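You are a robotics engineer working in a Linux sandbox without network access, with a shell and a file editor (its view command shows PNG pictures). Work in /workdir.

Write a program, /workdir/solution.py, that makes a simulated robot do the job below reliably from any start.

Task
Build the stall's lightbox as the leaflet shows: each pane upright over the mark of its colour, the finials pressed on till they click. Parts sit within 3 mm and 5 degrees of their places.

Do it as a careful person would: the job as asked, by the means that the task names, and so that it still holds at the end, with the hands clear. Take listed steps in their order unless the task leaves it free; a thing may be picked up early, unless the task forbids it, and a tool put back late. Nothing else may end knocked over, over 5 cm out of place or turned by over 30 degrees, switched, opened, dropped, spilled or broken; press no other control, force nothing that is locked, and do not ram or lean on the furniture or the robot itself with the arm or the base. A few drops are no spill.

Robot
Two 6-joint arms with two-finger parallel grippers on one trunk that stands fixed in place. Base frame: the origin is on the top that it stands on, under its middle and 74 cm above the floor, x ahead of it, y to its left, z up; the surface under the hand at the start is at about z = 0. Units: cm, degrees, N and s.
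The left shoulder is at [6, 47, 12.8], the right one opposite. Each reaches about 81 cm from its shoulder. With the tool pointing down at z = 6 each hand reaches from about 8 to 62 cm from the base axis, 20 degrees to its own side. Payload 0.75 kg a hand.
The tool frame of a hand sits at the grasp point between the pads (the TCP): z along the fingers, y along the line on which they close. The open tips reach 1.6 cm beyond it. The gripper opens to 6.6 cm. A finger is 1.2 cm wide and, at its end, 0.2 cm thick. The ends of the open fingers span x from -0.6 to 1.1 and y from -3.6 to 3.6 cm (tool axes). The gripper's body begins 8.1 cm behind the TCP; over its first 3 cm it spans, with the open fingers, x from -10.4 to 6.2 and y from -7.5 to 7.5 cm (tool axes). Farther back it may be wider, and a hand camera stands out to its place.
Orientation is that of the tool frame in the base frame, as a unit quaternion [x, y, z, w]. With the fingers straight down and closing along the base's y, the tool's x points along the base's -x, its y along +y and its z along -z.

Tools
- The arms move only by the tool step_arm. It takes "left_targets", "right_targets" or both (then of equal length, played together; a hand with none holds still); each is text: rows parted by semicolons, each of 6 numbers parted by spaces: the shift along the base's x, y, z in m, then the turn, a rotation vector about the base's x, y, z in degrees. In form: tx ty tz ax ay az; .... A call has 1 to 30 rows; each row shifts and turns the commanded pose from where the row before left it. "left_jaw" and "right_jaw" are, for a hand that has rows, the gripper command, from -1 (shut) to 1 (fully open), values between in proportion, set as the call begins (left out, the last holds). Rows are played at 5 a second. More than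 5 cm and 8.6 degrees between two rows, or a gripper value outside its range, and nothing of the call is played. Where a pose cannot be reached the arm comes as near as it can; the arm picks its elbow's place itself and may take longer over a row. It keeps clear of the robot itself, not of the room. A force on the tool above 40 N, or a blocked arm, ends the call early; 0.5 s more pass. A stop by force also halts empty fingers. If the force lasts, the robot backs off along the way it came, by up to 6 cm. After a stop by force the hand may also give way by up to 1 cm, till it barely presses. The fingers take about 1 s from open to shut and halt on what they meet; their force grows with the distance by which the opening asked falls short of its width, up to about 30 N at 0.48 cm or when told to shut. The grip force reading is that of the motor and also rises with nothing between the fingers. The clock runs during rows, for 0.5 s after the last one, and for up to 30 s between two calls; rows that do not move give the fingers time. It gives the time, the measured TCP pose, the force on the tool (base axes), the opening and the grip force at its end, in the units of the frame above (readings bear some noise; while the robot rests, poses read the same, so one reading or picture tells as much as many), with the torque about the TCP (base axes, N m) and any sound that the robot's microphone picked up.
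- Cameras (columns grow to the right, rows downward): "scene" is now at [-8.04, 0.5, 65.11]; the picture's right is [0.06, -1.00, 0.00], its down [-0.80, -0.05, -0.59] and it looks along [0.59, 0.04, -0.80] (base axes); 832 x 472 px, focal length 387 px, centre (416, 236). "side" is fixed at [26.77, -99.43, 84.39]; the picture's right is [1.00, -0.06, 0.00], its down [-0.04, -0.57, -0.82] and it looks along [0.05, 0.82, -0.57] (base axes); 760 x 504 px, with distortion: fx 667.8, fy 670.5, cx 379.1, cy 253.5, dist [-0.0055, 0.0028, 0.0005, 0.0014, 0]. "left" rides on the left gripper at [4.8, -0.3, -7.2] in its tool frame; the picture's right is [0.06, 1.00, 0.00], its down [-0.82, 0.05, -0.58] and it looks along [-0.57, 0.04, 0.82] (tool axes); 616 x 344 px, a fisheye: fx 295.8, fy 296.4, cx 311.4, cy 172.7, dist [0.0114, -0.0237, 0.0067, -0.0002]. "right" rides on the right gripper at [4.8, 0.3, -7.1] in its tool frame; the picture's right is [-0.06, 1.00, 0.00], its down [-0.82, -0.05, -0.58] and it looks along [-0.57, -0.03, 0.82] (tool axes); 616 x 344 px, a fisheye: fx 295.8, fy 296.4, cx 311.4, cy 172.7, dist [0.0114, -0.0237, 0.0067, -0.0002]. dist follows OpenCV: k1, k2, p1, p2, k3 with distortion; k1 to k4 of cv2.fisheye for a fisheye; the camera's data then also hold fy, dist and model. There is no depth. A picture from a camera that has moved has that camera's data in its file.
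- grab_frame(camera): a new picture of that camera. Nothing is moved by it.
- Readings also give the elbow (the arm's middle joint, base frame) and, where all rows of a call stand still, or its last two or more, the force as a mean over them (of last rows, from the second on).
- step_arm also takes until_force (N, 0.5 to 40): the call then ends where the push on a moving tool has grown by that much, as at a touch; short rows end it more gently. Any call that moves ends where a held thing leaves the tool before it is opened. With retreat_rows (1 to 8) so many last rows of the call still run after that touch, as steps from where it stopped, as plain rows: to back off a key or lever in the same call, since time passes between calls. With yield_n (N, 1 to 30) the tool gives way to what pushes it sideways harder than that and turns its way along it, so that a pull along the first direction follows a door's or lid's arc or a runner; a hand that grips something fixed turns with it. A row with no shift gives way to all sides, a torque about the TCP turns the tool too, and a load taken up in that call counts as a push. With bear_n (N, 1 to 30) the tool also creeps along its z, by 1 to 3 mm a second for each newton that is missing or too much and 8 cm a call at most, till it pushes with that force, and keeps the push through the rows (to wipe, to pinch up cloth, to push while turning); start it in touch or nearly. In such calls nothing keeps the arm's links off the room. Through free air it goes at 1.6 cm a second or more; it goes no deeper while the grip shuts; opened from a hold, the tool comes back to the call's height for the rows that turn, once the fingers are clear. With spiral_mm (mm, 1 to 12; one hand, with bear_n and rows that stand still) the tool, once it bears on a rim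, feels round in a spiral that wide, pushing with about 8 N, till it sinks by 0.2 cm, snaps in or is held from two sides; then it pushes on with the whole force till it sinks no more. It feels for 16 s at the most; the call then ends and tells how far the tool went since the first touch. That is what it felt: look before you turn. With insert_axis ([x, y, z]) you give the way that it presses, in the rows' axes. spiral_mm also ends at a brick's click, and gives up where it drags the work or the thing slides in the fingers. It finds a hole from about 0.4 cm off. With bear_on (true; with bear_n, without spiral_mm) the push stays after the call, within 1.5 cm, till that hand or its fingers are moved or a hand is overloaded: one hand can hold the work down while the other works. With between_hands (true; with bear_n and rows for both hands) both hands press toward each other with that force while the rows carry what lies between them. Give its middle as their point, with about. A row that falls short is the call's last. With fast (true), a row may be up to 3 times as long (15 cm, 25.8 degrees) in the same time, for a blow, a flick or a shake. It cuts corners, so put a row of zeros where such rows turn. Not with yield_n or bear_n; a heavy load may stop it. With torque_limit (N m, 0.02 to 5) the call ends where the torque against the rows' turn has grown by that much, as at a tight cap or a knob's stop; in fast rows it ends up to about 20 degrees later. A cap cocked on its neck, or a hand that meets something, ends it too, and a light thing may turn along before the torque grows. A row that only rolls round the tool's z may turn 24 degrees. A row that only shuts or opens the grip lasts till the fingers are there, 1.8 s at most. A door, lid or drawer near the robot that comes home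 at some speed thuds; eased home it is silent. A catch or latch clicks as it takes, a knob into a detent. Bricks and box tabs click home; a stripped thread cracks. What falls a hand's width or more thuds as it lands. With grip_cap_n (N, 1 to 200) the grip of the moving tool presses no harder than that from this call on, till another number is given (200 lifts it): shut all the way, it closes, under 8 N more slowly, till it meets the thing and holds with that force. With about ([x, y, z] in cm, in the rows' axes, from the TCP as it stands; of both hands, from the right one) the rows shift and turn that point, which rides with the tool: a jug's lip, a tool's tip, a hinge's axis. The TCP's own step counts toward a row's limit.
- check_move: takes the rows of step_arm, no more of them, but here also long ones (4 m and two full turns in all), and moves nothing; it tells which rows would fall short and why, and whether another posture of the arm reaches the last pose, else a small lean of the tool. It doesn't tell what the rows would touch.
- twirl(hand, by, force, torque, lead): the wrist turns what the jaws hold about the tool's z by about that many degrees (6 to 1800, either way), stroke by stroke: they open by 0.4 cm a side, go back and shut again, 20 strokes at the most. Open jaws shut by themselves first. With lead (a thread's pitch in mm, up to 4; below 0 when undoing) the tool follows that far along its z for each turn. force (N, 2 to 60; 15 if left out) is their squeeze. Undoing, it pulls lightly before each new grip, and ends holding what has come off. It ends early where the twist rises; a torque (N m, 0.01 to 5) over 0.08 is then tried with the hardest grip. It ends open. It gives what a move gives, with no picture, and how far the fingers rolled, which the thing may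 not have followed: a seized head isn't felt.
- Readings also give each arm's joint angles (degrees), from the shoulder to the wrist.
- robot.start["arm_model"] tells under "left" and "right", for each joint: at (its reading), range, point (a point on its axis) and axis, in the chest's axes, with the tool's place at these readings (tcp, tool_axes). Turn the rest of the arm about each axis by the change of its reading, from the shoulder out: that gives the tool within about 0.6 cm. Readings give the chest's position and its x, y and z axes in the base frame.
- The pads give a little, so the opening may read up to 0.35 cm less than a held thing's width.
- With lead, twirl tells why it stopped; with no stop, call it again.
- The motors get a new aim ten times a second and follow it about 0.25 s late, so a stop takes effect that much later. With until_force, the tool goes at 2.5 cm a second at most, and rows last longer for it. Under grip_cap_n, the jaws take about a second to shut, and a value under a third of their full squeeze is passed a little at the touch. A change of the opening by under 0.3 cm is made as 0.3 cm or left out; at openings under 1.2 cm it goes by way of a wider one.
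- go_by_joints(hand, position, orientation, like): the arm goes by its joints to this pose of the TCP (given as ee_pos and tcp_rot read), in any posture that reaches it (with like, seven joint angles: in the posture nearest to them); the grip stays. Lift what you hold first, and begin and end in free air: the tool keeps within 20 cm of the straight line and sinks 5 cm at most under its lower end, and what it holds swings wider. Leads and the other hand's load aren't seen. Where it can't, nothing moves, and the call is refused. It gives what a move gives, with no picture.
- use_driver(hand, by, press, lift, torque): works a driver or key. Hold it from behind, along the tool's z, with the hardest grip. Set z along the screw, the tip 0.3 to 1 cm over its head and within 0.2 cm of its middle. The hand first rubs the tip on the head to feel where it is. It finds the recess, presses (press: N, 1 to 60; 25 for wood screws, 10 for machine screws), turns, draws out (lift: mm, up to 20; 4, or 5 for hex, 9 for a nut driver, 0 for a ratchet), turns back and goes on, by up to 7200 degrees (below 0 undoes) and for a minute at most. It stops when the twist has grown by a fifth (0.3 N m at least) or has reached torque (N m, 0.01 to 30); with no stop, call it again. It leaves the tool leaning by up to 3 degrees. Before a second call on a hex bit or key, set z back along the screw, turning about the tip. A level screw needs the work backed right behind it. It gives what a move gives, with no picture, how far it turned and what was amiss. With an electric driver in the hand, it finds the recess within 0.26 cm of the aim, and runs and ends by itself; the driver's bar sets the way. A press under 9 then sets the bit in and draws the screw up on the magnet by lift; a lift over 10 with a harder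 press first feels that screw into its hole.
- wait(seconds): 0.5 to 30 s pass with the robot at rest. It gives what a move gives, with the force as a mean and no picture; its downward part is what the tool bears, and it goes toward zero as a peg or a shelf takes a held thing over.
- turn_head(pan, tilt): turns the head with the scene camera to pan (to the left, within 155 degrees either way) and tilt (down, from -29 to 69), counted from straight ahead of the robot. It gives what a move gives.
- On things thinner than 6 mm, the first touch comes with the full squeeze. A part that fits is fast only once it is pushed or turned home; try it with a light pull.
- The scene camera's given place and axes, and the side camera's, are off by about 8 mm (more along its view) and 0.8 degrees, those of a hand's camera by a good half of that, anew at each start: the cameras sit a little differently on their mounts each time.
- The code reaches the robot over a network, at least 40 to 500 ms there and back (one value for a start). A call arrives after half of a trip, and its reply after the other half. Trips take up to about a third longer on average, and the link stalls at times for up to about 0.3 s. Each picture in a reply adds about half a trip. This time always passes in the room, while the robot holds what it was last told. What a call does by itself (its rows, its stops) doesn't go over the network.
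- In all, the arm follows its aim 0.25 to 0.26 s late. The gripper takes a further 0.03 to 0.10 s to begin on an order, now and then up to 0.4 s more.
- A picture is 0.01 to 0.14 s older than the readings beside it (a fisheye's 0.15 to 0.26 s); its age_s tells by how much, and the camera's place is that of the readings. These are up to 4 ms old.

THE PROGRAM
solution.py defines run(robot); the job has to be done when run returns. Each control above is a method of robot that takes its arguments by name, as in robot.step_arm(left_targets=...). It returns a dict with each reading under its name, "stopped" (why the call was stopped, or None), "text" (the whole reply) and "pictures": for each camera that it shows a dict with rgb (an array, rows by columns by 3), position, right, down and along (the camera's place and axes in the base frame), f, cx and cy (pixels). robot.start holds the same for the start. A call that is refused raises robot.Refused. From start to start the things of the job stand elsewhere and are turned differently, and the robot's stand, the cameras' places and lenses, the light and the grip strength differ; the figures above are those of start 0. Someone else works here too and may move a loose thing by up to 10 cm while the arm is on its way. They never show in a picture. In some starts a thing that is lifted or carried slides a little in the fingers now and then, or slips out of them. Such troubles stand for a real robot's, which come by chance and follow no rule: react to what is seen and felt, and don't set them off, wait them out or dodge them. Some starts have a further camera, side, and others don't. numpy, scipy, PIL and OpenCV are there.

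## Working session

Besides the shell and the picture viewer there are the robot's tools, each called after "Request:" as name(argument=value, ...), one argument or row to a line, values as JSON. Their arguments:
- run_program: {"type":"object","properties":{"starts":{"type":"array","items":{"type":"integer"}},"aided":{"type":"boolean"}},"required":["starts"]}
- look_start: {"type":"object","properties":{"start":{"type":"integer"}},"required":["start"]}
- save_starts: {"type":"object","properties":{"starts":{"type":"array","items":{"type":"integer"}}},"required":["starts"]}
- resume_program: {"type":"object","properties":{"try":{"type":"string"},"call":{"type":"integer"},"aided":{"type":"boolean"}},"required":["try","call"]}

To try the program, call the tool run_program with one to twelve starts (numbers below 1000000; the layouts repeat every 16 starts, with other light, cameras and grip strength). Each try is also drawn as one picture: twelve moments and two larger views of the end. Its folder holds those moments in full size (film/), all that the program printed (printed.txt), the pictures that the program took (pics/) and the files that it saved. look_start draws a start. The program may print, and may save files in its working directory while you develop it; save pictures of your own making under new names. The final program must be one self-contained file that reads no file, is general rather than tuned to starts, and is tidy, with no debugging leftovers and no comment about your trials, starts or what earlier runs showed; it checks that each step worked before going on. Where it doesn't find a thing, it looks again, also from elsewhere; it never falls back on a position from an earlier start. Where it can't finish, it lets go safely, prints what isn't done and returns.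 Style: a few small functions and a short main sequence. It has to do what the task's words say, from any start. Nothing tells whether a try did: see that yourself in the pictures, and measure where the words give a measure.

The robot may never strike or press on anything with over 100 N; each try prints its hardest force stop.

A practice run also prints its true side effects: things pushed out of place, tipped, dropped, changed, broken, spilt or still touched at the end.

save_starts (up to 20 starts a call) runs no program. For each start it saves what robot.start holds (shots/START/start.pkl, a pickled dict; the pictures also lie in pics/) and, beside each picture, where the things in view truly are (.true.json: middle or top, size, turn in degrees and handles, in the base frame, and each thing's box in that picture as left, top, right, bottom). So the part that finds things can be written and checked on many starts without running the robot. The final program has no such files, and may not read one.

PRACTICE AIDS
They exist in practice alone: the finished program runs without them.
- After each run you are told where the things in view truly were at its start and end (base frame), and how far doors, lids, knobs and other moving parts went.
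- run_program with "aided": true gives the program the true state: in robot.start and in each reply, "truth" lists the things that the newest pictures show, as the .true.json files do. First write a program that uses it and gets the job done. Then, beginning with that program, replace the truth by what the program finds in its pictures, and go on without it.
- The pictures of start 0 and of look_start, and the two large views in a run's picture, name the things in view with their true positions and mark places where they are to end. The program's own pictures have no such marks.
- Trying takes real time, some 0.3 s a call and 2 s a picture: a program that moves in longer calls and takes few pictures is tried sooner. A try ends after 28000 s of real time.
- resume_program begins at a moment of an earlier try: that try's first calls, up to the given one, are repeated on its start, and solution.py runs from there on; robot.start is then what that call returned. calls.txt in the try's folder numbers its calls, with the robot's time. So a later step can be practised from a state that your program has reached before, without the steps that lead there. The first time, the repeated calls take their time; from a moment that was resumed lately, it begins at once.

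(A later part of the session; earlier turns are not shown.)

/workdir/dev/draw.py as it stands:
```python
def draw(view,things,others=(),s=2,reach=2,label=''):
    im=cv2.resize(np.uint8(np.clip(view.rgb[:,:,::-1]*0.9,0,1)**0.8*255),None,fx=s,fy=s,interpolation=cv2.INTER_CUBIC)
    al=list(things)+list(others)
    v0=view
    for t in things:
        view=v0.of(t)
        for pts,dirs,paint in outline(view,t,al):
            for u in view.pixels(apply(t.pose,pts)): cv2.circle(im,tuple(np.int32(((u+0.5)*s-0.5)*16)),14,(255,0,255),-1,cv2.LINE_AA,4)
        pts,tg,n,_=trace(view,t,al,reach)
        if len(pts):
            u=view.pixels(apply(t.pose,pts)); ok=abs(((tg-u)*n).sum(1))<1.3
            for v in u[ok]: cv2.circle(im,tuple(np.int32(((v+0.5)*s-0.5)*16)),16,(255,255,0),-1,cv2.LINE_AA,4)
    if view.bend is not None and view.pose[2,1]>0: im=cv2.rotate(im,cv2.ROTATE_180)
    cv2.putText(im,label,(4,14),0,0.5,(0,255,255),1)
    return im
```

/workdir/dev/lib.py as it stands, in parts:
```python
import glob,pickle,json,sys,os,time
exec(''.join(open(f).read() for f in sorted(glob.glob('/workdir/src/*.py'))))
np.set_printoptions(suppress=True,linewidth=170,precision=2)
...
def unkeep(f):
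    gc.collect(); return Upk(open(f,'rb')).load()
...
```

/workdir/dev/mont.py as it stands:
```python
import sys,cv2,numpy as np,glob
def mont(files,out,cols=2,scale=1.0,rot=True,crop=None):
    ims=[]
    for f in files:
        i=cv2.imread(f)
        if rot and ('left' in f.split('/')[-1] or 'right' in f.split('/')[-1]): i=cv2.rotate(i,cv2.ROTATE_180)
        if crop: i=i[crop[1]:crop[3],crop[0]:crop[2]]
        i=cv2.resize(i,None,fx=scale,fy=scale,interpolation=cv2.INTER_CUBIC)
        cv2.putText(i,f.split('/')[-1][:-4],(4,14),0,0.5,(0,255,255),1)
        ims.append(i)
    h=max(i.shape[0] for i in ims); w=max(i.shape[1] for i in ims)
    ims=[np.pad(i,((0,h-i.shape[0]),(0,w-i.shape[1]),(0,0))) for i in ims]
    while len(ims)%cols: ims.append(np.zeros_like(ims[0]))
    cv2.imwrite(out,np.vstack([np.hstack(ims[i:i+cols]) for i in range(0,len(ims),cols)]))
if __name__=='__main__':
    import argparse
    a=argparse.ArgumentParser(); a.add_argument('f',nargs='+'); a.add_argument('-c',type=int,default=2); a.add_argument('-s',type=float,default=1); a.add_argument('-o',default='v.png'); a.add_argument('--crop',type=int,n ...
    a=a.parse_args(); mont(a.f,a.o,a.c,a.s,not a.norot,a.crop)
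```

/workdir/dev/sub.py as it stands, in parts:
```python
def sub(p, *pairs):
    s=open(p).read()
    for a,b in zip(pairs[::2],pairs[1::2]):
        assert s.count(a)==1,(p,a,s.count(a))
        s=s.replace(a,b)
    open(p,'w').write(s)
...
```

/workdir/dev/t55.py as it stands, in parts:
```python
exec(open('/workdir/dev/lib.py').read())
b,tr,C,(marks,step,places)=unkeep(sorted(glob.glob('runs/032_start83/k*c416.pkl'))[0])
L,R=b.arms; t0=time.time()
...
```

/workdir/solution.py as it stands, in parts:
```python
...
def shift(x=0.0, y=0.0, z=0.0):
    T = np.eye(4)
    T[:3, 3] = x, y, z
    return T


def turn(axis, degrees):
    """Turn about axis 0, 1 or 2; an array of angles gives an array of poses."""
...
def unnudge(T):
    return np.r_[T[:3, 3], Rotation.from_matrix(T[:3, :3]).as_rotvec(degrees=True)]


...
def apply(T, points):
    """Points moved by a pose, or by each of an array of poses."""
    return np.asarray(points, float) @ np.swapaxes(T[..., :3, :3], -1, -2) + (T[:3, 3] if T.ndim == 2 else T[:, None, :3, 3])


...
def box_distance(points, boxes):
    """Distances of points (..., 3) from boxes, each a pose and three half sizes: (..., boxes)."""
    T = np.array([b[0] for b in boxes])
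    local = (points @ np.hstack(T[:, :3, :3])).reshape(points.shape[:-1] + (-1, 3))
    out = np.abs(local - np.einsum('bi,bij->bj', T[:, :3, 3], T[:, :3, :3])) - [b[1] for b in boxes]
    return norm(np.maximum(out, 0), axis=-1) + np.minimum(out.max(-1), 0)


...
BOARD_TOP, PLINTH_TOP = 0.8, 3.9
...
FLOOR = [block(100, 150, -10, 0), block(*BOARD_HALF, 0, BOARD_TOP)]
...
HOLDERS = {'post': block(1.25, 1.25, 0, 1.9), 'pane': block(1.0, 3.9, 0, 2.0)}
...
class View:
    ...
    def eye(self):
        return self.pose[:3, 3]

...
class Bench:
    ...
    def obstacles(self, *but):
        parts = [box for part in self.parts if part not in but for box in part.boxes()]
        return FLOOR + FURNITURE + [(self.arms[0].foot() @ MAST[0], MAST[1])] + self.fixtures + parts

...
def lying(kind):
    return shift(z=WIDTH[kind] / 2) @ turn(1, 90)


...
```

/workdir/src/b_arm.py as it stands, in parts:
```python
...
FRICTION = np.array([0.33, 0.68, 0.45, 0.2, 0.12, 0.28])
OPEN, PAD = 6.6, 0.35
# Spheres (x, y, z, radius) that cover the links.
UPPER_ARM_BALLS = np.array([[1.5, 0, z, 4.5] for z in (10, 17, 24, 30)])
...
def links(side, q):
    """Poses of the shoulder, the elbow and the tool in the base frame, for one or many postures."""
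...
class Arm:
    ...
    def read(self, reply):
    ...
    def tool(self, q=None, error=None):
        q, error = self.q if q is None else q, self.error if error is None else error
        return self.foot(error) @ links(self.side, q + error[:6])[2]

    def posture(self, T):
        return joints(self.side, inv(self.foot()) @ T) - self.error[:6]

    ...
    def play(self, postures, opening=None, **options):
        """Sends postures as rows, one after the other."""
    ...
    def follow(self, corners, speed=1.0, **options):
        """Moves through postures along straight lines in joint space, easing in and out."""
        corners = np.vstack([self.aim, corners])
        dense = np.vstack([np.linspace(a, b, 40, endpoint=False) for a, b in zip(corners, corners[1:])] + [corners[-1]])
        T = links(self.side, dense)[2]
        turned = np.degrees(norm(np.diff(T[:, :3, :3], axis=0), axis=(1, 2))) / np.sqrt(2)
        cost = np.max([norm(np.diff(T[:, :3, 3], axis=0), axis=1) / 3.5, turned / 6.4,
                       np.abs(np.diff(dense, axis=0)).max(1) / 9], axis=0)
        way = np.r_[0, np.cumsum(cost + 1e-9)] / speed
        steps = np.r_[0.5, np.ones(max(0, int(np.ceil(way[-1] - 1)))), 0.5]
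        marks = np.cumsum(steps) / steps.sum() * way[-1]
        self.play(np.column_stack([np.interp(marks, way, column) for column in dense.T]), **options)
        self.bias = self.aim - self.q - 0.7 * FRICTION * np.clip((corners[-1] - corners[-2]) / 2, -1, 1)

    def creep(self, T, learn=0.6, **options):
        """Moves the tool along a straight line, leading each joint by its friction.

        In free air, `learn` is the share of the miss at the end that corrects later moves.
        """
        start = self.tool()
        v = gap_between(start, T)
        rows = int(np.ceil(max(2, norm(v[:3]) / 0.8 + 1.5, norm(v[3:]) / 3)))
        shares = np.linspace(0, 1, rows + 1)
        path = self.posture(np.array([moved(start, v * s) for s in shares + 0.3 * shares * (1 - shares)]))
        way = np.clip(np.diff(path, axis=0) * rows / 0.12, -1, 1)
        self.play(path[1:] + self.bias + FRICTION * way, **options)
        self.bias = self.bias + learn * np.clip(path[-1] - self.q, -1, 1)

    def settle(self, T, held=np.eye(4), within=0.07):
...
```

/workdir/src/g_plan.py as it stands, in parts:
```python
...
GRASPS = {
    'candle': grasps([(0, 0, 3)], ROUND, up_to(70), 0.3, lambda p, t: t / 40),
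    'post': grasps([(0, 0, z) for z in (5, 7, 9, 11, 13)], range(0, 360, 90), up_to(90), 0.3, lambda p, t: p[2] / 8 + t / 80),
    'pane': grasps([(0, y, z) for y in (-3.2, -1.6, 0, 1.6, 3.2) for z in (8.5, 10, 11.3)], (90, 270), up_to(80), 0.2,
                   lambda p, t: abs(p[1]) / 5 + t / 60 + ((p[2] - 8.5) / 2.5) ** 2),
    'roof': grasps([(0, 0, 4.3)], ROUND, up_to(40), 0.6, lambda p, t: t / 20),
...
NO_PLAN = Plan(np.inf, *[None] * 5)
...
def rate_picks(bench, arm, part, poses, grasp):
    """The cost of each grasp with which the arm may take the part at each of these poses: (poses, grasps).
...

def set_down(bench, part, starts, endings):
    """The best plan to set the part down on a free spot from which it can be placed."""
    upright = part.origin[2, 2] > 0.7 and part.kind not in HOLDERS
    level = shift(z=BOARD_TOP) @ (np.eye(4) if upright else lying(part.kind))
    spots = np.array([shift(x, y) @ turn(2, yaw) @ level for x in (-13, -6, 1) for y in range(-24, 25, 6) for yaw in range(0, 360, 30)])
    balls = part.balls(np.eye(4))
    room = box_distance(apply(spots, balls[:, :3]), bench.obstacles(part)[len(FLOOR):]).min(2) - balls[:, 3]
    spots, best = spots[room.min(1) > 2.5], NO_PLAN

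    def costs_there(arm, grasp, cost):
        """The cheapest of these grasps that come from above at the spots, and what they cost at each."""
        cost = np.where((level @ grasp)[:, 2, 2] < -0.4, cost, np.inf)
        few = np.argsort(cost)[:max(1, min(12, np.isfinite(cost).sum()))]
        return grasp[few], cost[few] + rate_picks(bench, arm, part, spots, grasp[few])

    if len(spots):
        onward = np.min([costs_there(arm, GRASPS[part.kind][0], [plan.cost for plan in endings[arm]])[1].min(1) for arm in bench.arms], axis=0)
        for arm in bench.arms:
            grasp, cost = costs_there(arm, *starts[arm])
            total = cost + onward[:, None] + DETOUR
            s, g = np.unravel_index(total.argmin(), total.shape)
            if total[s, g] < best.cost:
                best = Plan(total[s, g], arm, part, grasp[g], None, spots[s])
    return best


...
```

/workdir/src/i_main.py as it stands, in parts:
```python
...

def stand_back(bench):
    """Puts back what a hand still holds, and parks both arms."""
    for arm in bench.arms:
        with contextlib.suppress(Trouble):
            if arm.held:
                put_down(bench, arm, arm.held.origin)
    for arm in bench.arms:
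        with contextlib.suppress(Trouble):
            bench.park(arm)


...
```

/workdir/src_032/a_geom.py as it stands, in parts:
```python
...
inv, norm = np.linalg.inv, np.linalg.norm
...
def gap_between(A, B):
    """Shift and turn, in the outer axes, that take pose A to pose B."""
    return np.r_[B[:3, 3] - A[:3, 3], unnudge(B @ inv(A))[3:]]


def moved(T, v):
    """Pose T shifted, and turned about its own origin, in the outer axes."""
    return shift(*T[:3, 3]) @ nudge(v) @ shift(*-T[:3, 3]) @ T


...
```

Request:
resume_program(
  try="032_start90",
  call=295,
  aided=true,
)

```text
start 90: the program ran to its end; ended at 718 s after 49 calls; force stops 0; side effects: none; picture: runs/034_start90/film.png
truly, at the start (base frame, cm): green lightbox pane middle [46.5, -30.5, 7.1], turned -90.0 degrees; orange lightbox pane middle [35.0, -30.5, 7.1], turned -90.0 degrees; yellow lightbox pane middle [35.0, -17.0, 7.1], turned -90.0 degrees; pink lightbox pane middle [46.5, -17.0, 7.1], turned -90.0 degrees; grooved post middle [45.3, 35.0, 9.0], turned 180.0 degrees; grooved post middle [45.3, 29.0, 9.0], turned 90.0 degrees; grooved post middle [45.3, 23.0, 9.0], turned 180.0 degrees; grooved post middle [45.3, 17.0, 9.0], turned 90.0 degrees; battery candle middle [18.4, -0.9, 3.7], turned 77.0 degrees; lightbox roof middle [30.8, 36.5, 3.5], turned -118.0 degrees; brass finial middle [26.5, -1.5, 1.6], turned 149.0 degrees; brass finial middle [26.6, 3.4, 1.6], turned 26.0 degrees; brass finial middle [26.5, -36.2, 1.6], turned 149.0 degrees; brass finial middle [16.3, -24.7, 0.8], turned -101.0 degrees; lightbox plinth middle [36.8, 2.0, 2.8], turned -90.0 degrees; lightbox board middle [36.8, 2.0, 1.5], turned -90.0 degrees
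truly, at the end (base frame, cm): green lightbox pane middle [46.5, -30.5, 7.1], turned -90.0 degrees; orange lightbox pane middle [35.0, -30.5, 7.1], turned -90.0 degrees; yellow lightbox pane middle [35.0, -17.0, 7.1], turned -90.0 degrees; pink lightbox pane middle [46.5, -17.0, 7.1], turned -90.0 degrees; grooved post middle [42.3, 7.5, 10.3], turned -179.0 degrees; grooved post middle [31.3, -3.5, 10.3], turned 0.0 degrees; grooved post middle [42.3, -3.5, 10.3], turned 91.0 degrees; grooved post middle [31.3, 7.5, 10.3], turned -90.0 degrees; battery candle middle [36.7, 2.1, 7.2], turned 159.0 degrees; lightbox roof middle [30.8, 36.5, 3.5], turned -118.0 degrees; brass finial middle [26.5, -1.5, 1.6], turned 149.0 degrees; brass finial middle [26.6, 3.4, 1.6], turned 26.0 degrees; brass finial middle [26.5, -36.2, 1.6], turned 149.0 degrees; brass finial middle [16.3, -24.7, 0.8], turned -101.0 degrees; orange t-shirt middle [33.7, -50.8, 3.2], its own corners (two of the hem, then the upper outer ends) [[33.3, -42.9, 0.1], [34.1, -50.1, 0.1], [23.9, -55.7, 0.1], [41.4, -45.3, 0.1]], the middle of its top edge [31.4, -59.2, 0.5], 20% lying open
   grooves 2 post true [-5.5  5.5 10.3] yaw -1 tilt 0 | est-true [ 0.12 -0.04 -0.04] yaw 3.1 tilt 0.3
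JOB #300 post [-5.36  5.49  2.21] left    cost 2.2 z 7.4 tilt -30 az -90 early 0 t=627 cpu 0
 [27] #305 seize post true [-5.5  5.5 10.3] yaw -1 tilt 0 | est-true [ 0.19 -0.04 -0.09] yaw 1.5 tilt 0.2 fit 0.80/201 moved [-0.   -0.03 -0.05 -0.35  0.01 -2.14]
 [28] #317 measure_load post true [-5.7  5.8 14.1] yaw -91 tilt 1 | est-true [ 0.03 -0.01  0.05] yaw -89.8 tilt 1.4 fit 0.55/169 moved [-0.   -0.11 -0.09 -0.43 -0.23  0.35]
 [29] #325 measure_load post true [-5.5  5.4 12.2] yaw -91 tilt 0 | est-true [-0.01 -0.03  0.05] yaw -90.2 tilt 0.2 fit 0.44/140 moved [-0.02 -0.03  0.04 -0.23 -0.14  0.08]
 [30] #333 measure_load post true [-5.4  5.5 11.1] yaw -90 tilt 0 | est-true [ 0.05  0.06 -0.02] yaw -89.0 tilt 1.1 fit 0.44/124 moved [ 0.03  0.14 -0.02  0.18 -0.08  0.52]
 [31] #342 release post true [-5.5  5.5 10.3] yaw -90 tilt 0 | est-true [ 0.06 -0.06 -0.02] yaw -90.1 tilt 0.1 fit 0.70/272 moved [-0.01 -0.02 -0.03 -0.17  0.01 -0.13]
DONE post (array([-5.5,  5.5, 10.3]), -90.0, 0) t=707
The lightbox is built.
END t=718 real 236 cpu 7 MB 187
```

```bash
cd /workdir; head -32 runs/033_start83/printed.txt | cut -c1-200; grep -c Setback runs/033_start83/printed.txt; grep Setback runs/033_start83/printed.txt
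```

```text
JOB #416 pink pane [ 0.13  5.68 18.49] right giver setdown held cost 6.6 z 8.2 tilt +70 az 90 early 0 t=0 cpu 2
 [40] #421 seize pink pane true [-16.4 -12.1  18.7] yaw -90 tilt 37 | est-true [0.07 0.12 0.18] yaw 0.6 tilt 35.8 fit 0.97/117 moved [ 0.09 -0.11 -0.02  0.22 -0.65  0.33]
JOB #429 pink pane [-16.19 -15.61  13.82] left giver  held cost 4.2 z 8.6 tilt +10 az -0 early 0 t=1017 cpu 5
 [41] #434 seize pink pane true [-16.1 -12.7  19.8] yaw -91 tilt 43 | est-true [ 0.18  0.15 -0.06] yaw -0.1 tilt 43.2 fit 0.92/143 moved [ 0.15 -0.04 -0.03 -0.84 -0.65  0.32]
 [42] #449 measure_load pink pane true [ 0.1  5.4 26. ] yaw 1 tilt 3 | est-true [-0.04  0.06  0.08] yaw 90.8 tilt 3.2 fit 0.88/161 moved [ 0.03  0.03 -0.08  0.12 -0.12 -0.01]
 [43] #457 measure_load pink pane true [-0.9  6.5 20.8] yaw 0 tilt 3 | est-true [ 0.05 -0.01  0.09] yaw 89.6 tilt 3.8 fit 0.88/165 moved [-0.01 -0.08 -0.04  0.27  0.4  -0.19]
 [44] #466 measure_load pink pane true [-0.8  6.5 20.9] yaw 0 tilt 4 | est-true [-0.    0.02  0.05] yaw 89.7 tilt 4.5 fit 0.89/167 moved [ 0.06 -0.06 -0.09  0.96  0.03 -0.31]
 [45] #475 measure_load pink pane true [-0.3  5.7 22.8] yaw 0 tilt 1 | est-true [0.07 0.04 0.04] yaw 89.6 tilt 1.0 fit 0.86/173 moved [ 0.   -0.09 -0.03 -0.88 -0.04 -0.14]
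 [46] #484 measure_load pink pane true [-0.1  5.5 23.4] yaw 1 tilt 1 | est-true [-0.04  0.04  0.09] yaw 89.8 tilt 1.3 fit 0.82/172 moved [-0.01 -0.12  0.   -1.23 -0.13 -0.45]
 [47] #490 measure_load pink pane true [-0.1  5.6 21.9] yaw 1 tilt 1 | est-true [-0.02 -0.03 -0.05] yaw 90.6 tilt 0.8 fit 0.83/164 moved [ 0.06 -0.19 -0.06 -0.72 -0.09  0.1 ]
   splay -0.03
 [48] #511 release pink pane true [-0.1  5.4 10.1] yaw 0 tilt 0 | est-true [ 0.09 -0.07  0.12] yaw 89.9 tilt 0.6 fit 0.95/52 moved [ 0.   -0.06 -0.02  0.56 -0.18 -0.05]
DONE pink pane (array([-0.1,  5.4, 10.1]), 0.0, 0) t=1202
JOB #511 yellow pane [ -1.8  -18.82   0.78] right    cost 4.6 z 9.9 tilt +50 az 90 early 3 t=1202 cpu 1
 [49] #517 seize yellow pane true [ -1.8 -19.    7.1] yaw -90 tilt 2 | est-true [ 0.17 -0.01 -0.08] yaw 0.3 tilt 1.3 fit 0.88/172 moved [-0.07 -0.02 -0.    0.32  0.29  0.17]
 [50] #531 measure_load yellow pane true [ 5.6  0.  26.6] yaw -91 tilt 2 | est-true [-0.07 -0.13  0.02] yaw -0.8 tilt 1.6 fit 0.93/183 moved [-0.04 -0.11  0.02 -0.1  -0.4  -0.13]
 [51] #538 measure_load yellow pane true [ 5.4 -0.1 23. ] yaw -90 tilt 1 | est-true [-0.04 -0.04  0.05] yaw -0.0 tilt 0.8 fit 0.88/207 moved [ 0.03  0.01 -0.09  1.01  0.38  0.35]
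 [52] #547 measure_load yellow pane true [ 5.4  0.1 22.2] yaw -91 tilt 0 | est-true [-0.   -0.12  0.13] yaw -0.2 tilt 0.7 fit 0.91/220 moved [ 0.09 -0.06  0.05  0.57 -0.18  0.03]
   splay 0.10
 [53] #567 release yellow pane true [ 5.5 -0.1 10.1] yaw -90 tilt 0 | est-true [-0.13  0.1  -0.03] yaw -0.4 tilt 0.5 fit 0.95/70 moved [-0.14  0.   -0.06  0.02  0.49 -0.46]
DONE yellow pane (array([ 5.5, -0.1, 10.1]), -90.0, 0) t=1344
JOB #567 roof [-5.96 28.82  0.94] left    cost 1.9 z 5.0 tilt -20 az -60 early 0 t=1344 cpu 0
 [54] #571 seize roof true [-6.  29.   3.5] yaw -90 tilt 0 | est-true [-0.03 -0.05 -0.03] yaw -89.9 tilt 0.3 fit 0.90/269 moved [-0.04  0.08 -0.14  0.05  0.14 -0.27]
 [55] #585 measure_load roof true [ 0.   0.1 23.7] yaw -180 tilt 2 | est-true [0.11 0.04 0.09] yaw 180.0 tilt 1.7 fit 0.82/275 moved [-0.02  0.01  0.08  0.46  0.13 -0.14]
 [56] #591 measure_load roof true [-0.1  0.  21.6] yaw 180 tilt 0 | est-true [0.07 0.08 0.01] yaw 180.0 tilt 0.1 fit 0.76/301 moved [-0.02  0.02  0.02  0.08  0.04  0.05]
 [57] #600 measure_load roof true [-0.1  0.  20.4] yaw 180 tilt 1 | est-true [-0.09 -0.11 -0.05] yaw 179.5 tilt 0.6 fit 0.81/320 moved [-0.16 -0.14 -0.    0.13  0.   -0.48]
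 [58] #609 release roof true [ 0.1  0.1 19.2] yaw -180 tilt 0 | est-true [ 0.03 -0.04  0.13] yaw -179.9 tilt 0.2 fit 0.73/273 moved [ 0.03 -0.01  0.08 -0.85  0.73 -0.34]
DONE roof (array([ 0.1,  0.1, 19.2]), -180.0, 0) t=1431
JOB #609 finial [-11.23 -29.29   1.63] right    cost 1.8 z 2.2 tilt -50 az 90 early 0 t=1431 cpu 1
 [59] #613 seize finial true [-11.6 -28.3   1.6] yaw -170 tilt 89 | est-true [0.15 0.14 0.06] yaw -148.2 tilt 90.1 fit 0.98/64 moved [-0.   -0.   -0.01  0.09  0.04 -0.05]
 [60] #626 measure_load finial true [ 5.2 -5.6 22.4] yaw -177 tilt 2 | est-true [-0.18 -0.07 -0.13] yaw 90.9 tilt 1.6 fit 0.73/63 moved [-0.13 -0.1   0.06  0.61 -0.   -0.15]
 [61] #633 measure_load finial true [ 5.6 -5.3 21.1] yaw -178 tilt 0 | est-true [-0.13 -0.12 -0.07] yaw 90.0 tilt 0.7 fit 0.72/63 moved [-0.05 -0.08  0.01 -0.09  0.76 -0.02]
1
Setback: the finial is not quite where it seemed to be.
```

View /workdir/runs/032_start86/film.png

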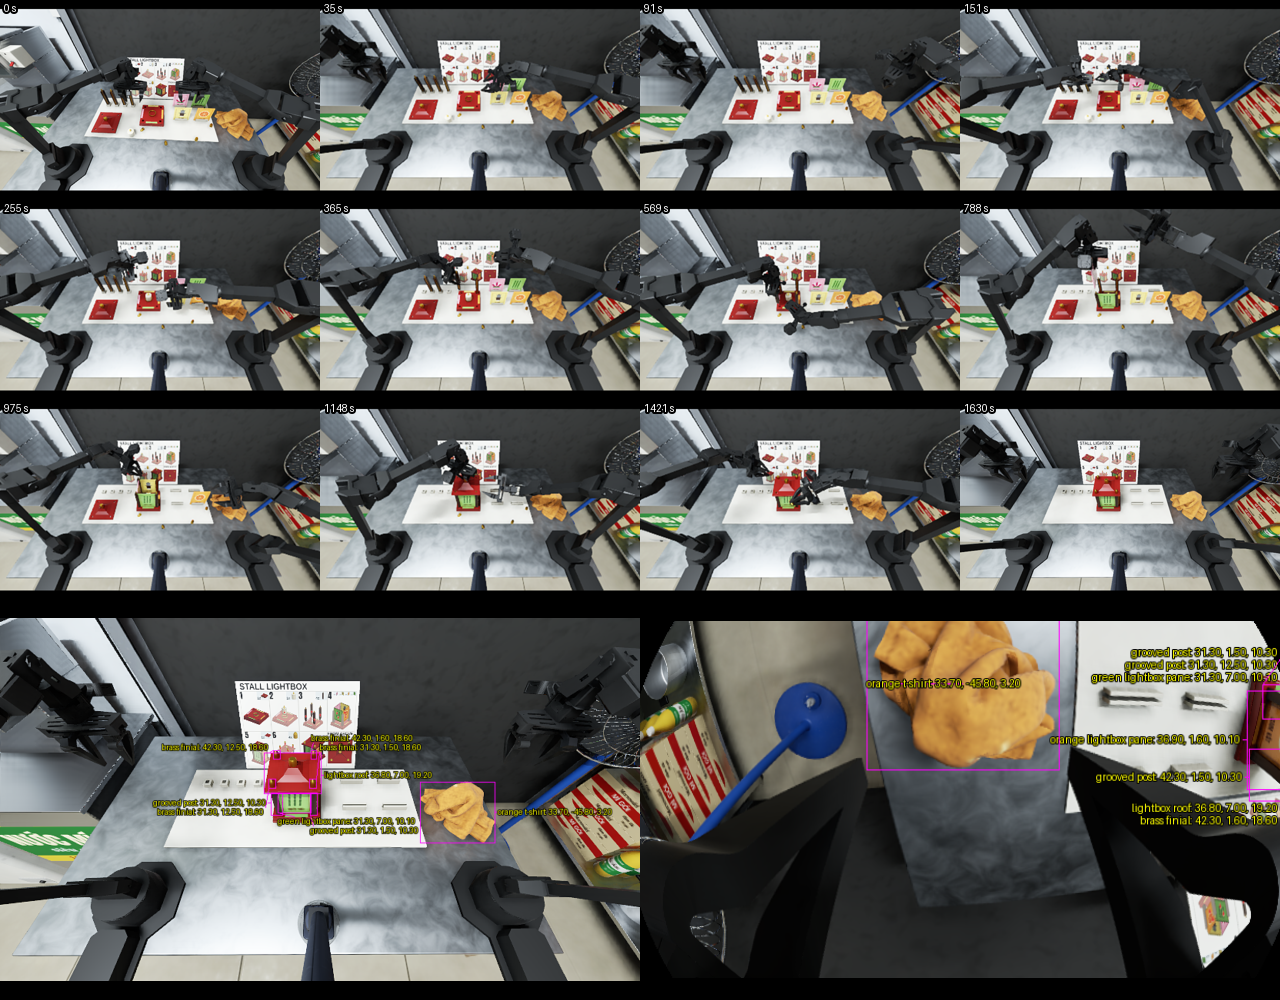

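```bash
cd /workdir; cat > dev/t56.py <<'EOF'
exec(open('/workdir/dev/lib.py').read())
for f in sorted(glob.glob('runs/033_start83/v04[2-7]*.pkl')):
    b,tr,C,(vs,things,before)=unkeep(f); L=b.arms[0]; p=[t for t in things if isinstance(t,Part)][0]
    G=inv(p.pose)@L.tool()
    print(f[-13:],'q',L.q,'aim-q',L.aim-L.q,'tool',L.tool()[:3,3],'grasp',G[:3,3],G[:3,2],'F',L.force,'pane',p.pose[:3,3])
EOF
python3 dev/t56.py; python3 dev/mont.py runs/033_start83/s043*.jpg runs/033_start83/s044*.jpg -c 1 --norot
```

```text
v042_pane.pkl q [  53.96   39.86   17.3    -5.38  120.88 -129.91] aim-q [ 0.19 -8.05 14.55  0.35 -9.41  0.74] tool [-0.27  5.32 28.29] grasp [-0.05  0.42  8.45] [-0.   -0.17 -0.99] F [-0.2  0.1  0.4] pane [-0.18  5.71 19.84]
v043_pane.pkl q [  54.23   25.15   54.03   -4.48   99.26 -127.35] aim-q [-0.03 -3.28  4.54  0.02 -4.93  0.29] tool [-1.23  6.41 23.07] grasp [0.04 0.47 8.42] [-0.01 -0.18 -0.98] F [-0.6  0.8 -1.7] pane [-1.11  6.81 14.65]
v044_pane.pkl q [  54.24   25.65   53.07   -4.6   100.07 -127.3 ] aim-q [-0.19 -3.61  4.67  0.19 -4.68  0.44] tool [-1.19  6.39 23.15] grasp [0.02 0.46 8.44] [-0.02 -0.17 -0.99] F [ 1.6 -2.3  0. ] pane [-1.03  6.95 14.72]
v045_pane.pkl q [  53.88   25.31   50.03   -3.79   99.46 -127.37] aim-q [-0.01 -3.97  5.18  0.11 -4.8   0.69] tool [-0.68  5.74 25.05] grasp [-0.03  0.48  8.45] [-0.   -0.18 -0.98] F [ 1.9 -3.5  0.2] pane [-0.32  5.68 16.59]
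v046_pane.pkl q [  54.32   25.5    48.67   -4.82   99.82 -126.76] aim-q [-0.02 -2.92  4.97  0.16 -5.12 -0.15] tool [-0.58  5.55 25.65] grasp [-0.04  0.42  8.41] [ 0.   -0.17 -0.98] F [-0.3  1.3 -0.8] pane [-0.09  5.42 17.25]
v047_pane.pkl q [  54.38   26.03   50.68   -4.98   98.89 -126.35] aim-q [ 0.01 -3.77  5.11  0.2  -5.12  0.41] tool [-0.57  5.55 24.15] grasp [0.02 0.46 8.55] [-0.01 -0.17 -0.98] F [ 1.7 -2.8 -0.2] pane [-0.15  5.64 15.6 ]
```

View /workdir/v.png

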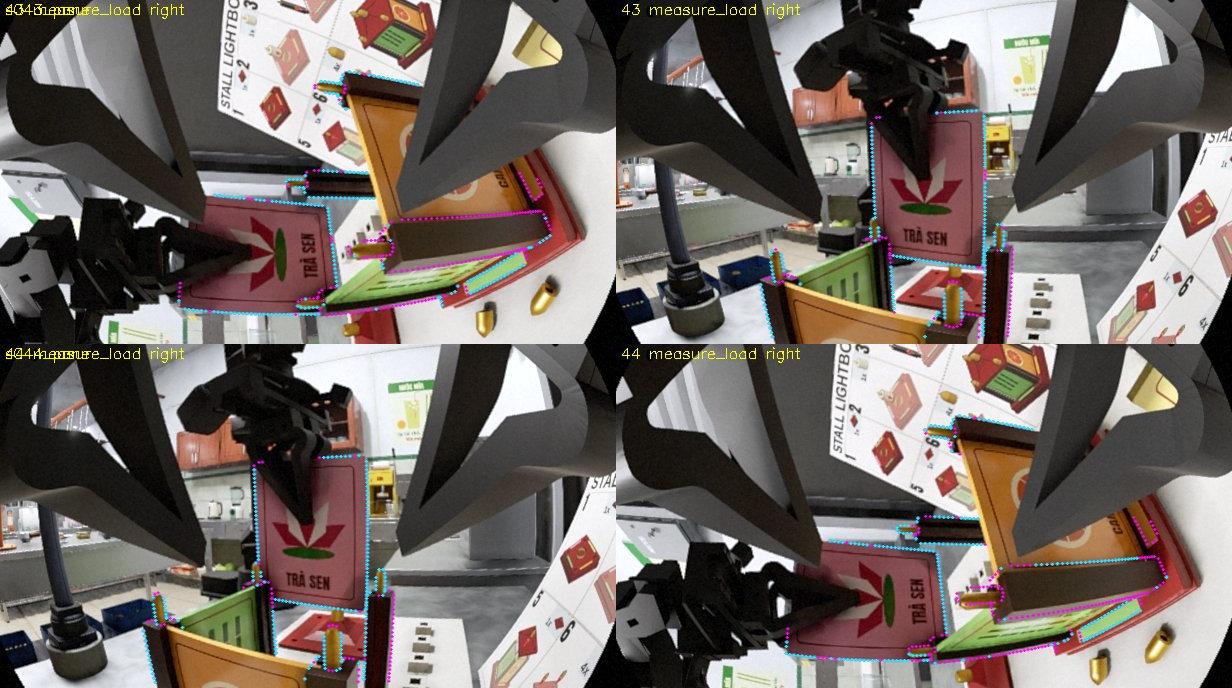

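```bash
cd /workdir; cat > dev/t57.py <<'EOF'
exec(open('/workdir/dev/lib.py').read())
for fo in sys.argv[1:]:
    print(fo); last=None
    lines=[l for l in open('runs/%s/printed.txt'%fo) if l.startswith(' [')]
    for f,l in zip(sorted(glob.glob('runs/%s/v*.pkl'%fo)),lines):
        if 'seize' not in l and 'release' not in l: continue
        b,tr,C,(vs,things,before)=unkeep(f); a=vs[-1].arm if 'seize' in l else vs[0].arm
        print('  ',l.split(' true')[0][:34].ljust(34),a.name[0],gap_between(links(a.side,a.q)[2],links(a.side,a.aim)[2]))
EOF
python3 dev/t57.py 032_start83 033_start83
```

```text
032_start83
    [1] #60 seize candle              l [-0.07 -0.13 -0.86 -1.2  -1.56  0.22]
    [5] #104 release candle           r [ 0.12  0.64  0.14  0.19 -0.84 -0.47]
    [6] #109 seize post               l [-0.13 -0.26 -0.54 -0.55 -1.47 -1.38]
    [10] #148 release post            r [-0.2   0.49  0.58  0.3  -0.94  1.34]
    [11] #152 seize post              l [ 0.46 -0.45 -0.07  0.3  -1.88  0.66]
    [15] #188 release post            r [ 0.28 -0.03  0.9   2.55 -1.72 -0.56]
    [16] #193 seize post              l [ 0.   -0.34 -0.3  -1.41  0.23 -0.23]
    [20] #229 release post            r [-0.19  0.79 -0.1   0.99 -0.24  1.27]
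    [21] #233 seize post              l [ 0.22  0.1  -0.56  0.3  -1.76 -0.08]
    [25] #270 release post            r [-0.25  0.82  0.17  1.23 -0.63  1.46]
    [26] #275 seize green pane        r [ 0.57  0.1  -0.05  1.27 -0.11 -0.27]
    [31] #331 release green pane      l [ 0.44 -0.11 -0.13 -1.9  -1.78  0.27]
    [32] #336 seize orange pane       r [ 0.07  0.1  -0.29  0.99  0.18  0.06]
    [36] #386 release orange pane     l [-0.15 -0.09 -0.67  0.26  0.6  -0.93]
    [37] #390 seize pink pane         r [ 0.1   0.04 -0.38  0.03 -1.06 -0.96]
    [38] #400 seize pink pane         l [-0.07 -0.22  0.27 -2.55  0.3  -0.86]
033_start83
    [40] #421 seize pink pane         r [ 0.04  0.38 -0.78  1.11  0.98  0.6 ]
    [41] #434 seize pink pane         l [ 0.04 -0.4   0.14 -2.66  0.28 -0.59]
    [48] #511 release pink pane       r [ 0.36  0.04  0.18  0.77 -2.61 -0.74]
    [49] #517 seize yellow pane       r [ 0.18  0.07 -0.6   1.04  0.83  0.09]
    [53] #567 release yellow pane     l [ 0.13  0.33 -0.67 -1.7  -0.36  0.71]
    [54] #571 seize roof              l [-0.05 -0.1  -0.58 -0.11  0.27 -0.86]
    [58] #609 release roof            r [ 0.38 -0.2   0.06  1.32 -0.91  0.96]
    [59] #613 seize finial            r [ 0.26  0.62 -0.43  0.23 -1.12  1.54]
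    [62] #645 release finial          l [-0.3  -0.1  -0.58 -1.67  0.35 -0.78]
    [63] #650 seize finial            l [ 0.16 -0.   -0.07 -2.96 -0.89 -0.46]
    [66] #683 release finial          r [-0.06  0.23 -0.01 -0.33  0.24 -0.16]
    [67] #688 seize finial            r [ 0.24  0.05 -0.57 -0.68 -0.53 -0.19]
    [70] #723 release finial          l [-0.35 -0.17 -0.49  0.12  0.17 -1.31]
    [71] #728 seize finial            l [ 0.09 -0.21  0.28 -3.6  -0.46 -0.18]
    [72] #746 seize finial            l [-0.23 -0.25 -0.62 -0.72  0.7   0.67]
    [73] #750 seize finial            l [-0.17 -0.48 -0.62 -0.53 -1.65 -1.8 ]
    [76] #785 release finial          r [-0.08  0.18 -0.28 -0.43  0.12  1.29]
```

```bash
cd /workdir; cat > dev/t58.py <<'EOF'
exec(open('/workdir/dev/lib.py').read())
# how well does the miss at one measurement predict the command needed at the next: in joint space or in tool space?
E=[]
for fo in sorted(glob.glob('runs/03[123]_*')):
    lines=[l for l in open(fo+'/printed.txt') if l.startswith(' [')]; last=None
    for f,l in zip(sorted(glob.glob(fo+'/v*.pkl')),lines):
        if 'measure_load' not in l: last=None; continue
        b,tr,C,(vs,things,before)=unkeep(f); a=[a for a in b.arms if a.held][0]
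        now=(a.q,a.aim,a.name,a.held.kind)
        if last and last[2:]==now[2:] and a.tool(last[0])[2,3]-a.tool()[2,3]>1.0 and first:
            ej=gap_between(a.tool(a.aim),a.tool(a.q+last[1]-last[0])); ec=gap_between(a.tool(a.aim),moved(a.tool(),gap_between(a.tool(last[0]),a.tool(last[1]))))
            E.append(np.r_[norm(ej[:2]),norm(ec[:2]),abs(ej[2]),abs(ec[2]),norm(ej[3:]),norm(ec[3:]),last[0][2]])
        first=last is None; last=now
E=np.array(E); print(len(E)); print('xy joint, xy cart, z joint, z cart, rot joint, rot cart, elbow')
for m in (E[:,6]<40,(E[:,6]>=40)&(E[:,6]<60),E[:,6]>=60): print(m.sum()); print(np.percentile(E[m],[50,90,100],axis=0))
EOF
time timeout 500 python3 dev/t58.py
```

```text
146
xy joint, xy cart, z joint, z cart, rot joint, rot cart, elbow
30
[[ 0.43  0.27  0.98  0.76  1.15  1.12 28.55]
 [ 1.62  0.38  1.26  1.05  1.51  1.27 37.82]
 [ 2.56  0.47  2.46  1.32  2.03  1.69 39.92]]
42
[[ 0.32  0.28  0.67  0.63  1.    0.99 47.8 ]
 [ 0.45  0.41  1.11  1.1   1.44  1.32 56.24]
 [ 0.56  0.59  1.29  1.27  1.59  1.58 58.57]]
74
[[  0.25   0.22   0.26   0.25   0.61   0.51  78.25]
 [  0.44   0.42   0.6    0.62   1.22   1.09 103.21]
 [  0.87   0.87   1.13   1.13   1.97   1.95 124.13]]
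real	0m9.898s
user	0m8.576s
sys	0m0.699s
```

```bash
cd /workdir; cat > /tmp/e3.py <<'EOF'
exec(open('/workdir/dev/sub.py').read())
S='/workdir/src/'
sub(S+'b_arm.py','''        self.bias = self.aim - self.q - 0.7 * FRICTION * np.clip((corners[-1] - corners[-2]) / 2, -1, 1)
''','''        lag = 0.7 * FRICTION * np.clip((corners[-1] - corners[-2]) / 2, -1, 1)
        self.bias = gap_between(self.tool(), self.tool(self.aim - lag))
''','''        """Moves the tool along a straight line, leading each joint by its friction.

        In free air, `learn` is the share of the miss at the end that corrects later moves.
''','''        """Moves the tool along a straight line, aiming off by its bias and leading each joint by its friction.

        In free air, `learn` is the share of the miss at the end that is added to the bias.
''','''        path = self.posture(np.array([moved(start, v * s) for s in shares + 0.3 * shares * (1 - shares)]))
''','''        path = self.posture(np.array([moved(moved(start, v * s), self.bias) for s in shares + 0.3 * shares * (1 - shares)]))
''','''        self.play(path[1:] + self.bias + FRICTION * way, **options)
        self.bias = self.bias + learn * np.clip(path[-1] - self.q, -1, 1)
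''','''        self.play(path[1:] + FRICTION * way, **options)
        self.bias = self.bias + learn * np.clip(gap_between(self.tool(), T), -LEARNABLE, LEARNABLE)
''','''OPEN, PAD = 6.6, 0.35
''','''# The largest miss of the tool, as a shift and a turn, that is put down to its sag.
LEARNABLE = np.r_[[0.8] * 3, [1.5] * 3]
OPEN, PAD = 6.6, 0.35
''')
sub(S+'g_plan.py','''def set_down(bench, part, starts, endings):
    """The best plan to set the part down on a free spot from which it can be placed."""
    upright = part.origin[2, 2] > 0.7 and part.kind not in HOLDERS
    level = shift(z=BOARD_TOP) @ (np.eye(4) if upright else lying(part.kind))
    spots = np.array([shift(x, y) @ turn(2, yaw) @ level for x in (-13, -6, 1) for y in range(-24, 25, 6) for yaw in range(0, 360, 30)])
    balls = part.balls(np.eye(4))
    room = box_distance(apply(spots, balls[:, :3]), bench.obstacles(part)[len(FLOOR):]).min(2) - balls[:, 3]
    spots, best = spots[room.min(1) > 2.5], NO_PLAN
''','''def free_spots(bench, part, attitude):
    """Poses on the board in which the part, in this attitude, is well clear of everything."""
    spots = np.array([shift(x, y, BOARD_TOP) @ turn(2, yaw) @ attitude
                      for x in (-13, -6, 1) for y in range(-24, 25, 6) for yaw in range(0, 360, 30)])
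    balls = part.balls(np.eye(4))
    room = box_distance(apply(spots, balls[:, :3]), bench.obstacles(part)[len(FLOOR):]).min(2) - balls[:, 3]
    return spots[room.min(1) > 2.5]


def set_down(bench, part, starts, endings):
    """The best plan to set the part down on a free spot from which it can be placed."""
    attitude = np.eye(4) if part.origin[2, 2] > 0.7 and part.kind not in HOLDERS else lying(part.kind)
    spots, best = free_spots(bench, part, attitude), NO_PLAN
''','np.where((level @ grasp)[:, 2, 2]','np.where((attitude @ grasp)[:, 2, 2]',
'''        onward = np.min([costs_there(arm, GRASPS[part.kind][0], [plan.cost for plan in endings[arm]])[1].min(1) for arm in bench.arms], axis=0)
''','''        onward = np.min([costs_there(arm, GRASPS[part.kind][0], [plan.cost for plan in endings[arm]])[1].min(1)
                         for arm in bench.arms], axis=0)
''')
sub(S+'i_main.py','''def stand_back(bench):
    """Puts back what a hand still holds, and parks both arms."""
    for arm in bench.arms:
        with contextlib.suppress(Trouble):
            if arm.held:
                put_down(bench, arm, arm.held.origin)
''','''def put_away(bench, arm):
    """Sets the held part back where it was taken from or, failing that, on a free spot."""
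    part = arm.held
    spots = [part.origin, *free_spots(bench, part, lying(part.kind)), *free_spots(bench, part, np.eye(4))]
    costs = rate_picks(bench, arm, part, spots, inv(arm.grip)[None])
    put_down(bench, arm, spots[np.isfinite(costs).argmax()])


def stand_back(bench):
    """Puts away what a hand still holds, and parks both arms."""
    for arm in bench.arms:
        with contextlib.suppress(Trouble):
            if arm.held:
                put_away(bench, arm)
''')
EOF
python3 /tmp/e3.py; cat > dev/t59.py <<'EOF'
exec(open('/workdir/dev/lib.py').read())
b,tr,C,(marks,step,places)=unkeep(sorted(glob.glob('runs/032_start83/k*c416.pkl'))[0])
def put_down(bench,arm,goal): print('put at',unnudge(goal))
put_away(b,b.arms[0])
EOF
python3 dev/t59.py; (timeout 280 python3 dev/dry.py 0 5 > /tmp/d1.txt 2>&1 & timeout 280 python3 dev/dry.py 12 13 > /tmp/d2.txt 2>&1; wait); cat /tmp/d1.txt /tmp/d2.txt; dev/mk.sh; wc solution.py; awk 'length>140' solution.py
```

```text
put at [-13.   12.    0.8   0.    0.   90. ]
0 y2 can R 1.6/10 | pos L 3.2/50 | pos L 2.5/10 | pos L 2.4/30 | pos L 2.0/0 | gre R 3.0/30 | ora R 3.4/30 | pin>L 4.6/10 | yel R 4.5/40e2 | roo L 1.9/20 | fin R 2.1/50 | fin R 2.7/40 | fin_L 3.9/20 | fin L 1.7/50 | fin_R 5.2/20 | fin R 1.8/50 cpu 58s robot 1227s
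5 y7 can L 1.3/0 | pos L 3.0/20 | pos L 2.2/10 | pos L 2.7/10 | pos L 2.3/0 | gre R 4.2/40e2 | pin>L 4.1/10 | yel L 4.7/40e2 | ora R 5.4/50e3 | roo L 1.4/10 | fin R 1.9/50 | fin L 2.4/50 | fin R 2.3/70 | fin R 2.9/70 cpu 42s robot 1045s
12 y-3 can L 1.6/10 | pos L 3.2/50 | pos L 2.9/20 | pos L 3.1/50 | pos L 2.2/30 | ora R 1.9/10 | gre R 2.0/10 | yel R 3.9/40e1 | pin R 5.2/60e3 | roo L 2.4/30 | fin R 2.0/50 | fin R 2.8/40 | fin R 2.5/60 | fin_R 4.8/0 | fin R 1.7/50 cpu 49s robot 1171s
13 y-3 can R 1.4/0 | pos L 3.2/50 | pos L 2.9/20 | pos L 3.1/50 | pos L 2.2/30 | ora R 1.9/10 | gre R 2.0/10 | yel R 3.9/40e1 | pin R 5.2/60e3 | roo L 2.4/30 | fin R 1.9/50 | fin_R 4.3/40 | fin L 1.6/50 | fin R 2.5/70 | fin_R 4.8/10 | fin R 1.7/50 cpu 49s robot 1151s
 1962 12421 95769 solution.py
```

```bash
cd /workdir; wc -l solution.py src/*.py; python3 -m py_compile solution.py && echo ok; ls runs | tail -8; free -m; df -h /workdir | tail -1
```

```text
  1962 solution.py
    94 src/a_geom.py
   192 src/b_arm.py
    99 src/c_parts.py
   354 src/d_vision.py
   204 src/e_bench.py
   319 src/f_survey.py
   200 src/g_plan.py
   389 src/h_handle.py
   111 src/i_main.py
  3924 total
ok
032_start83
032_start84
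032_start86
032_start88
032_start89
032_start90
033_start83
034_start90
               total        used        free      shared  buff/cache   available
Mem:            3984         370        3098          13         750        3614
Swap:              0           0           0
/dev/vda        252G  6.2G   76G   8% /
```

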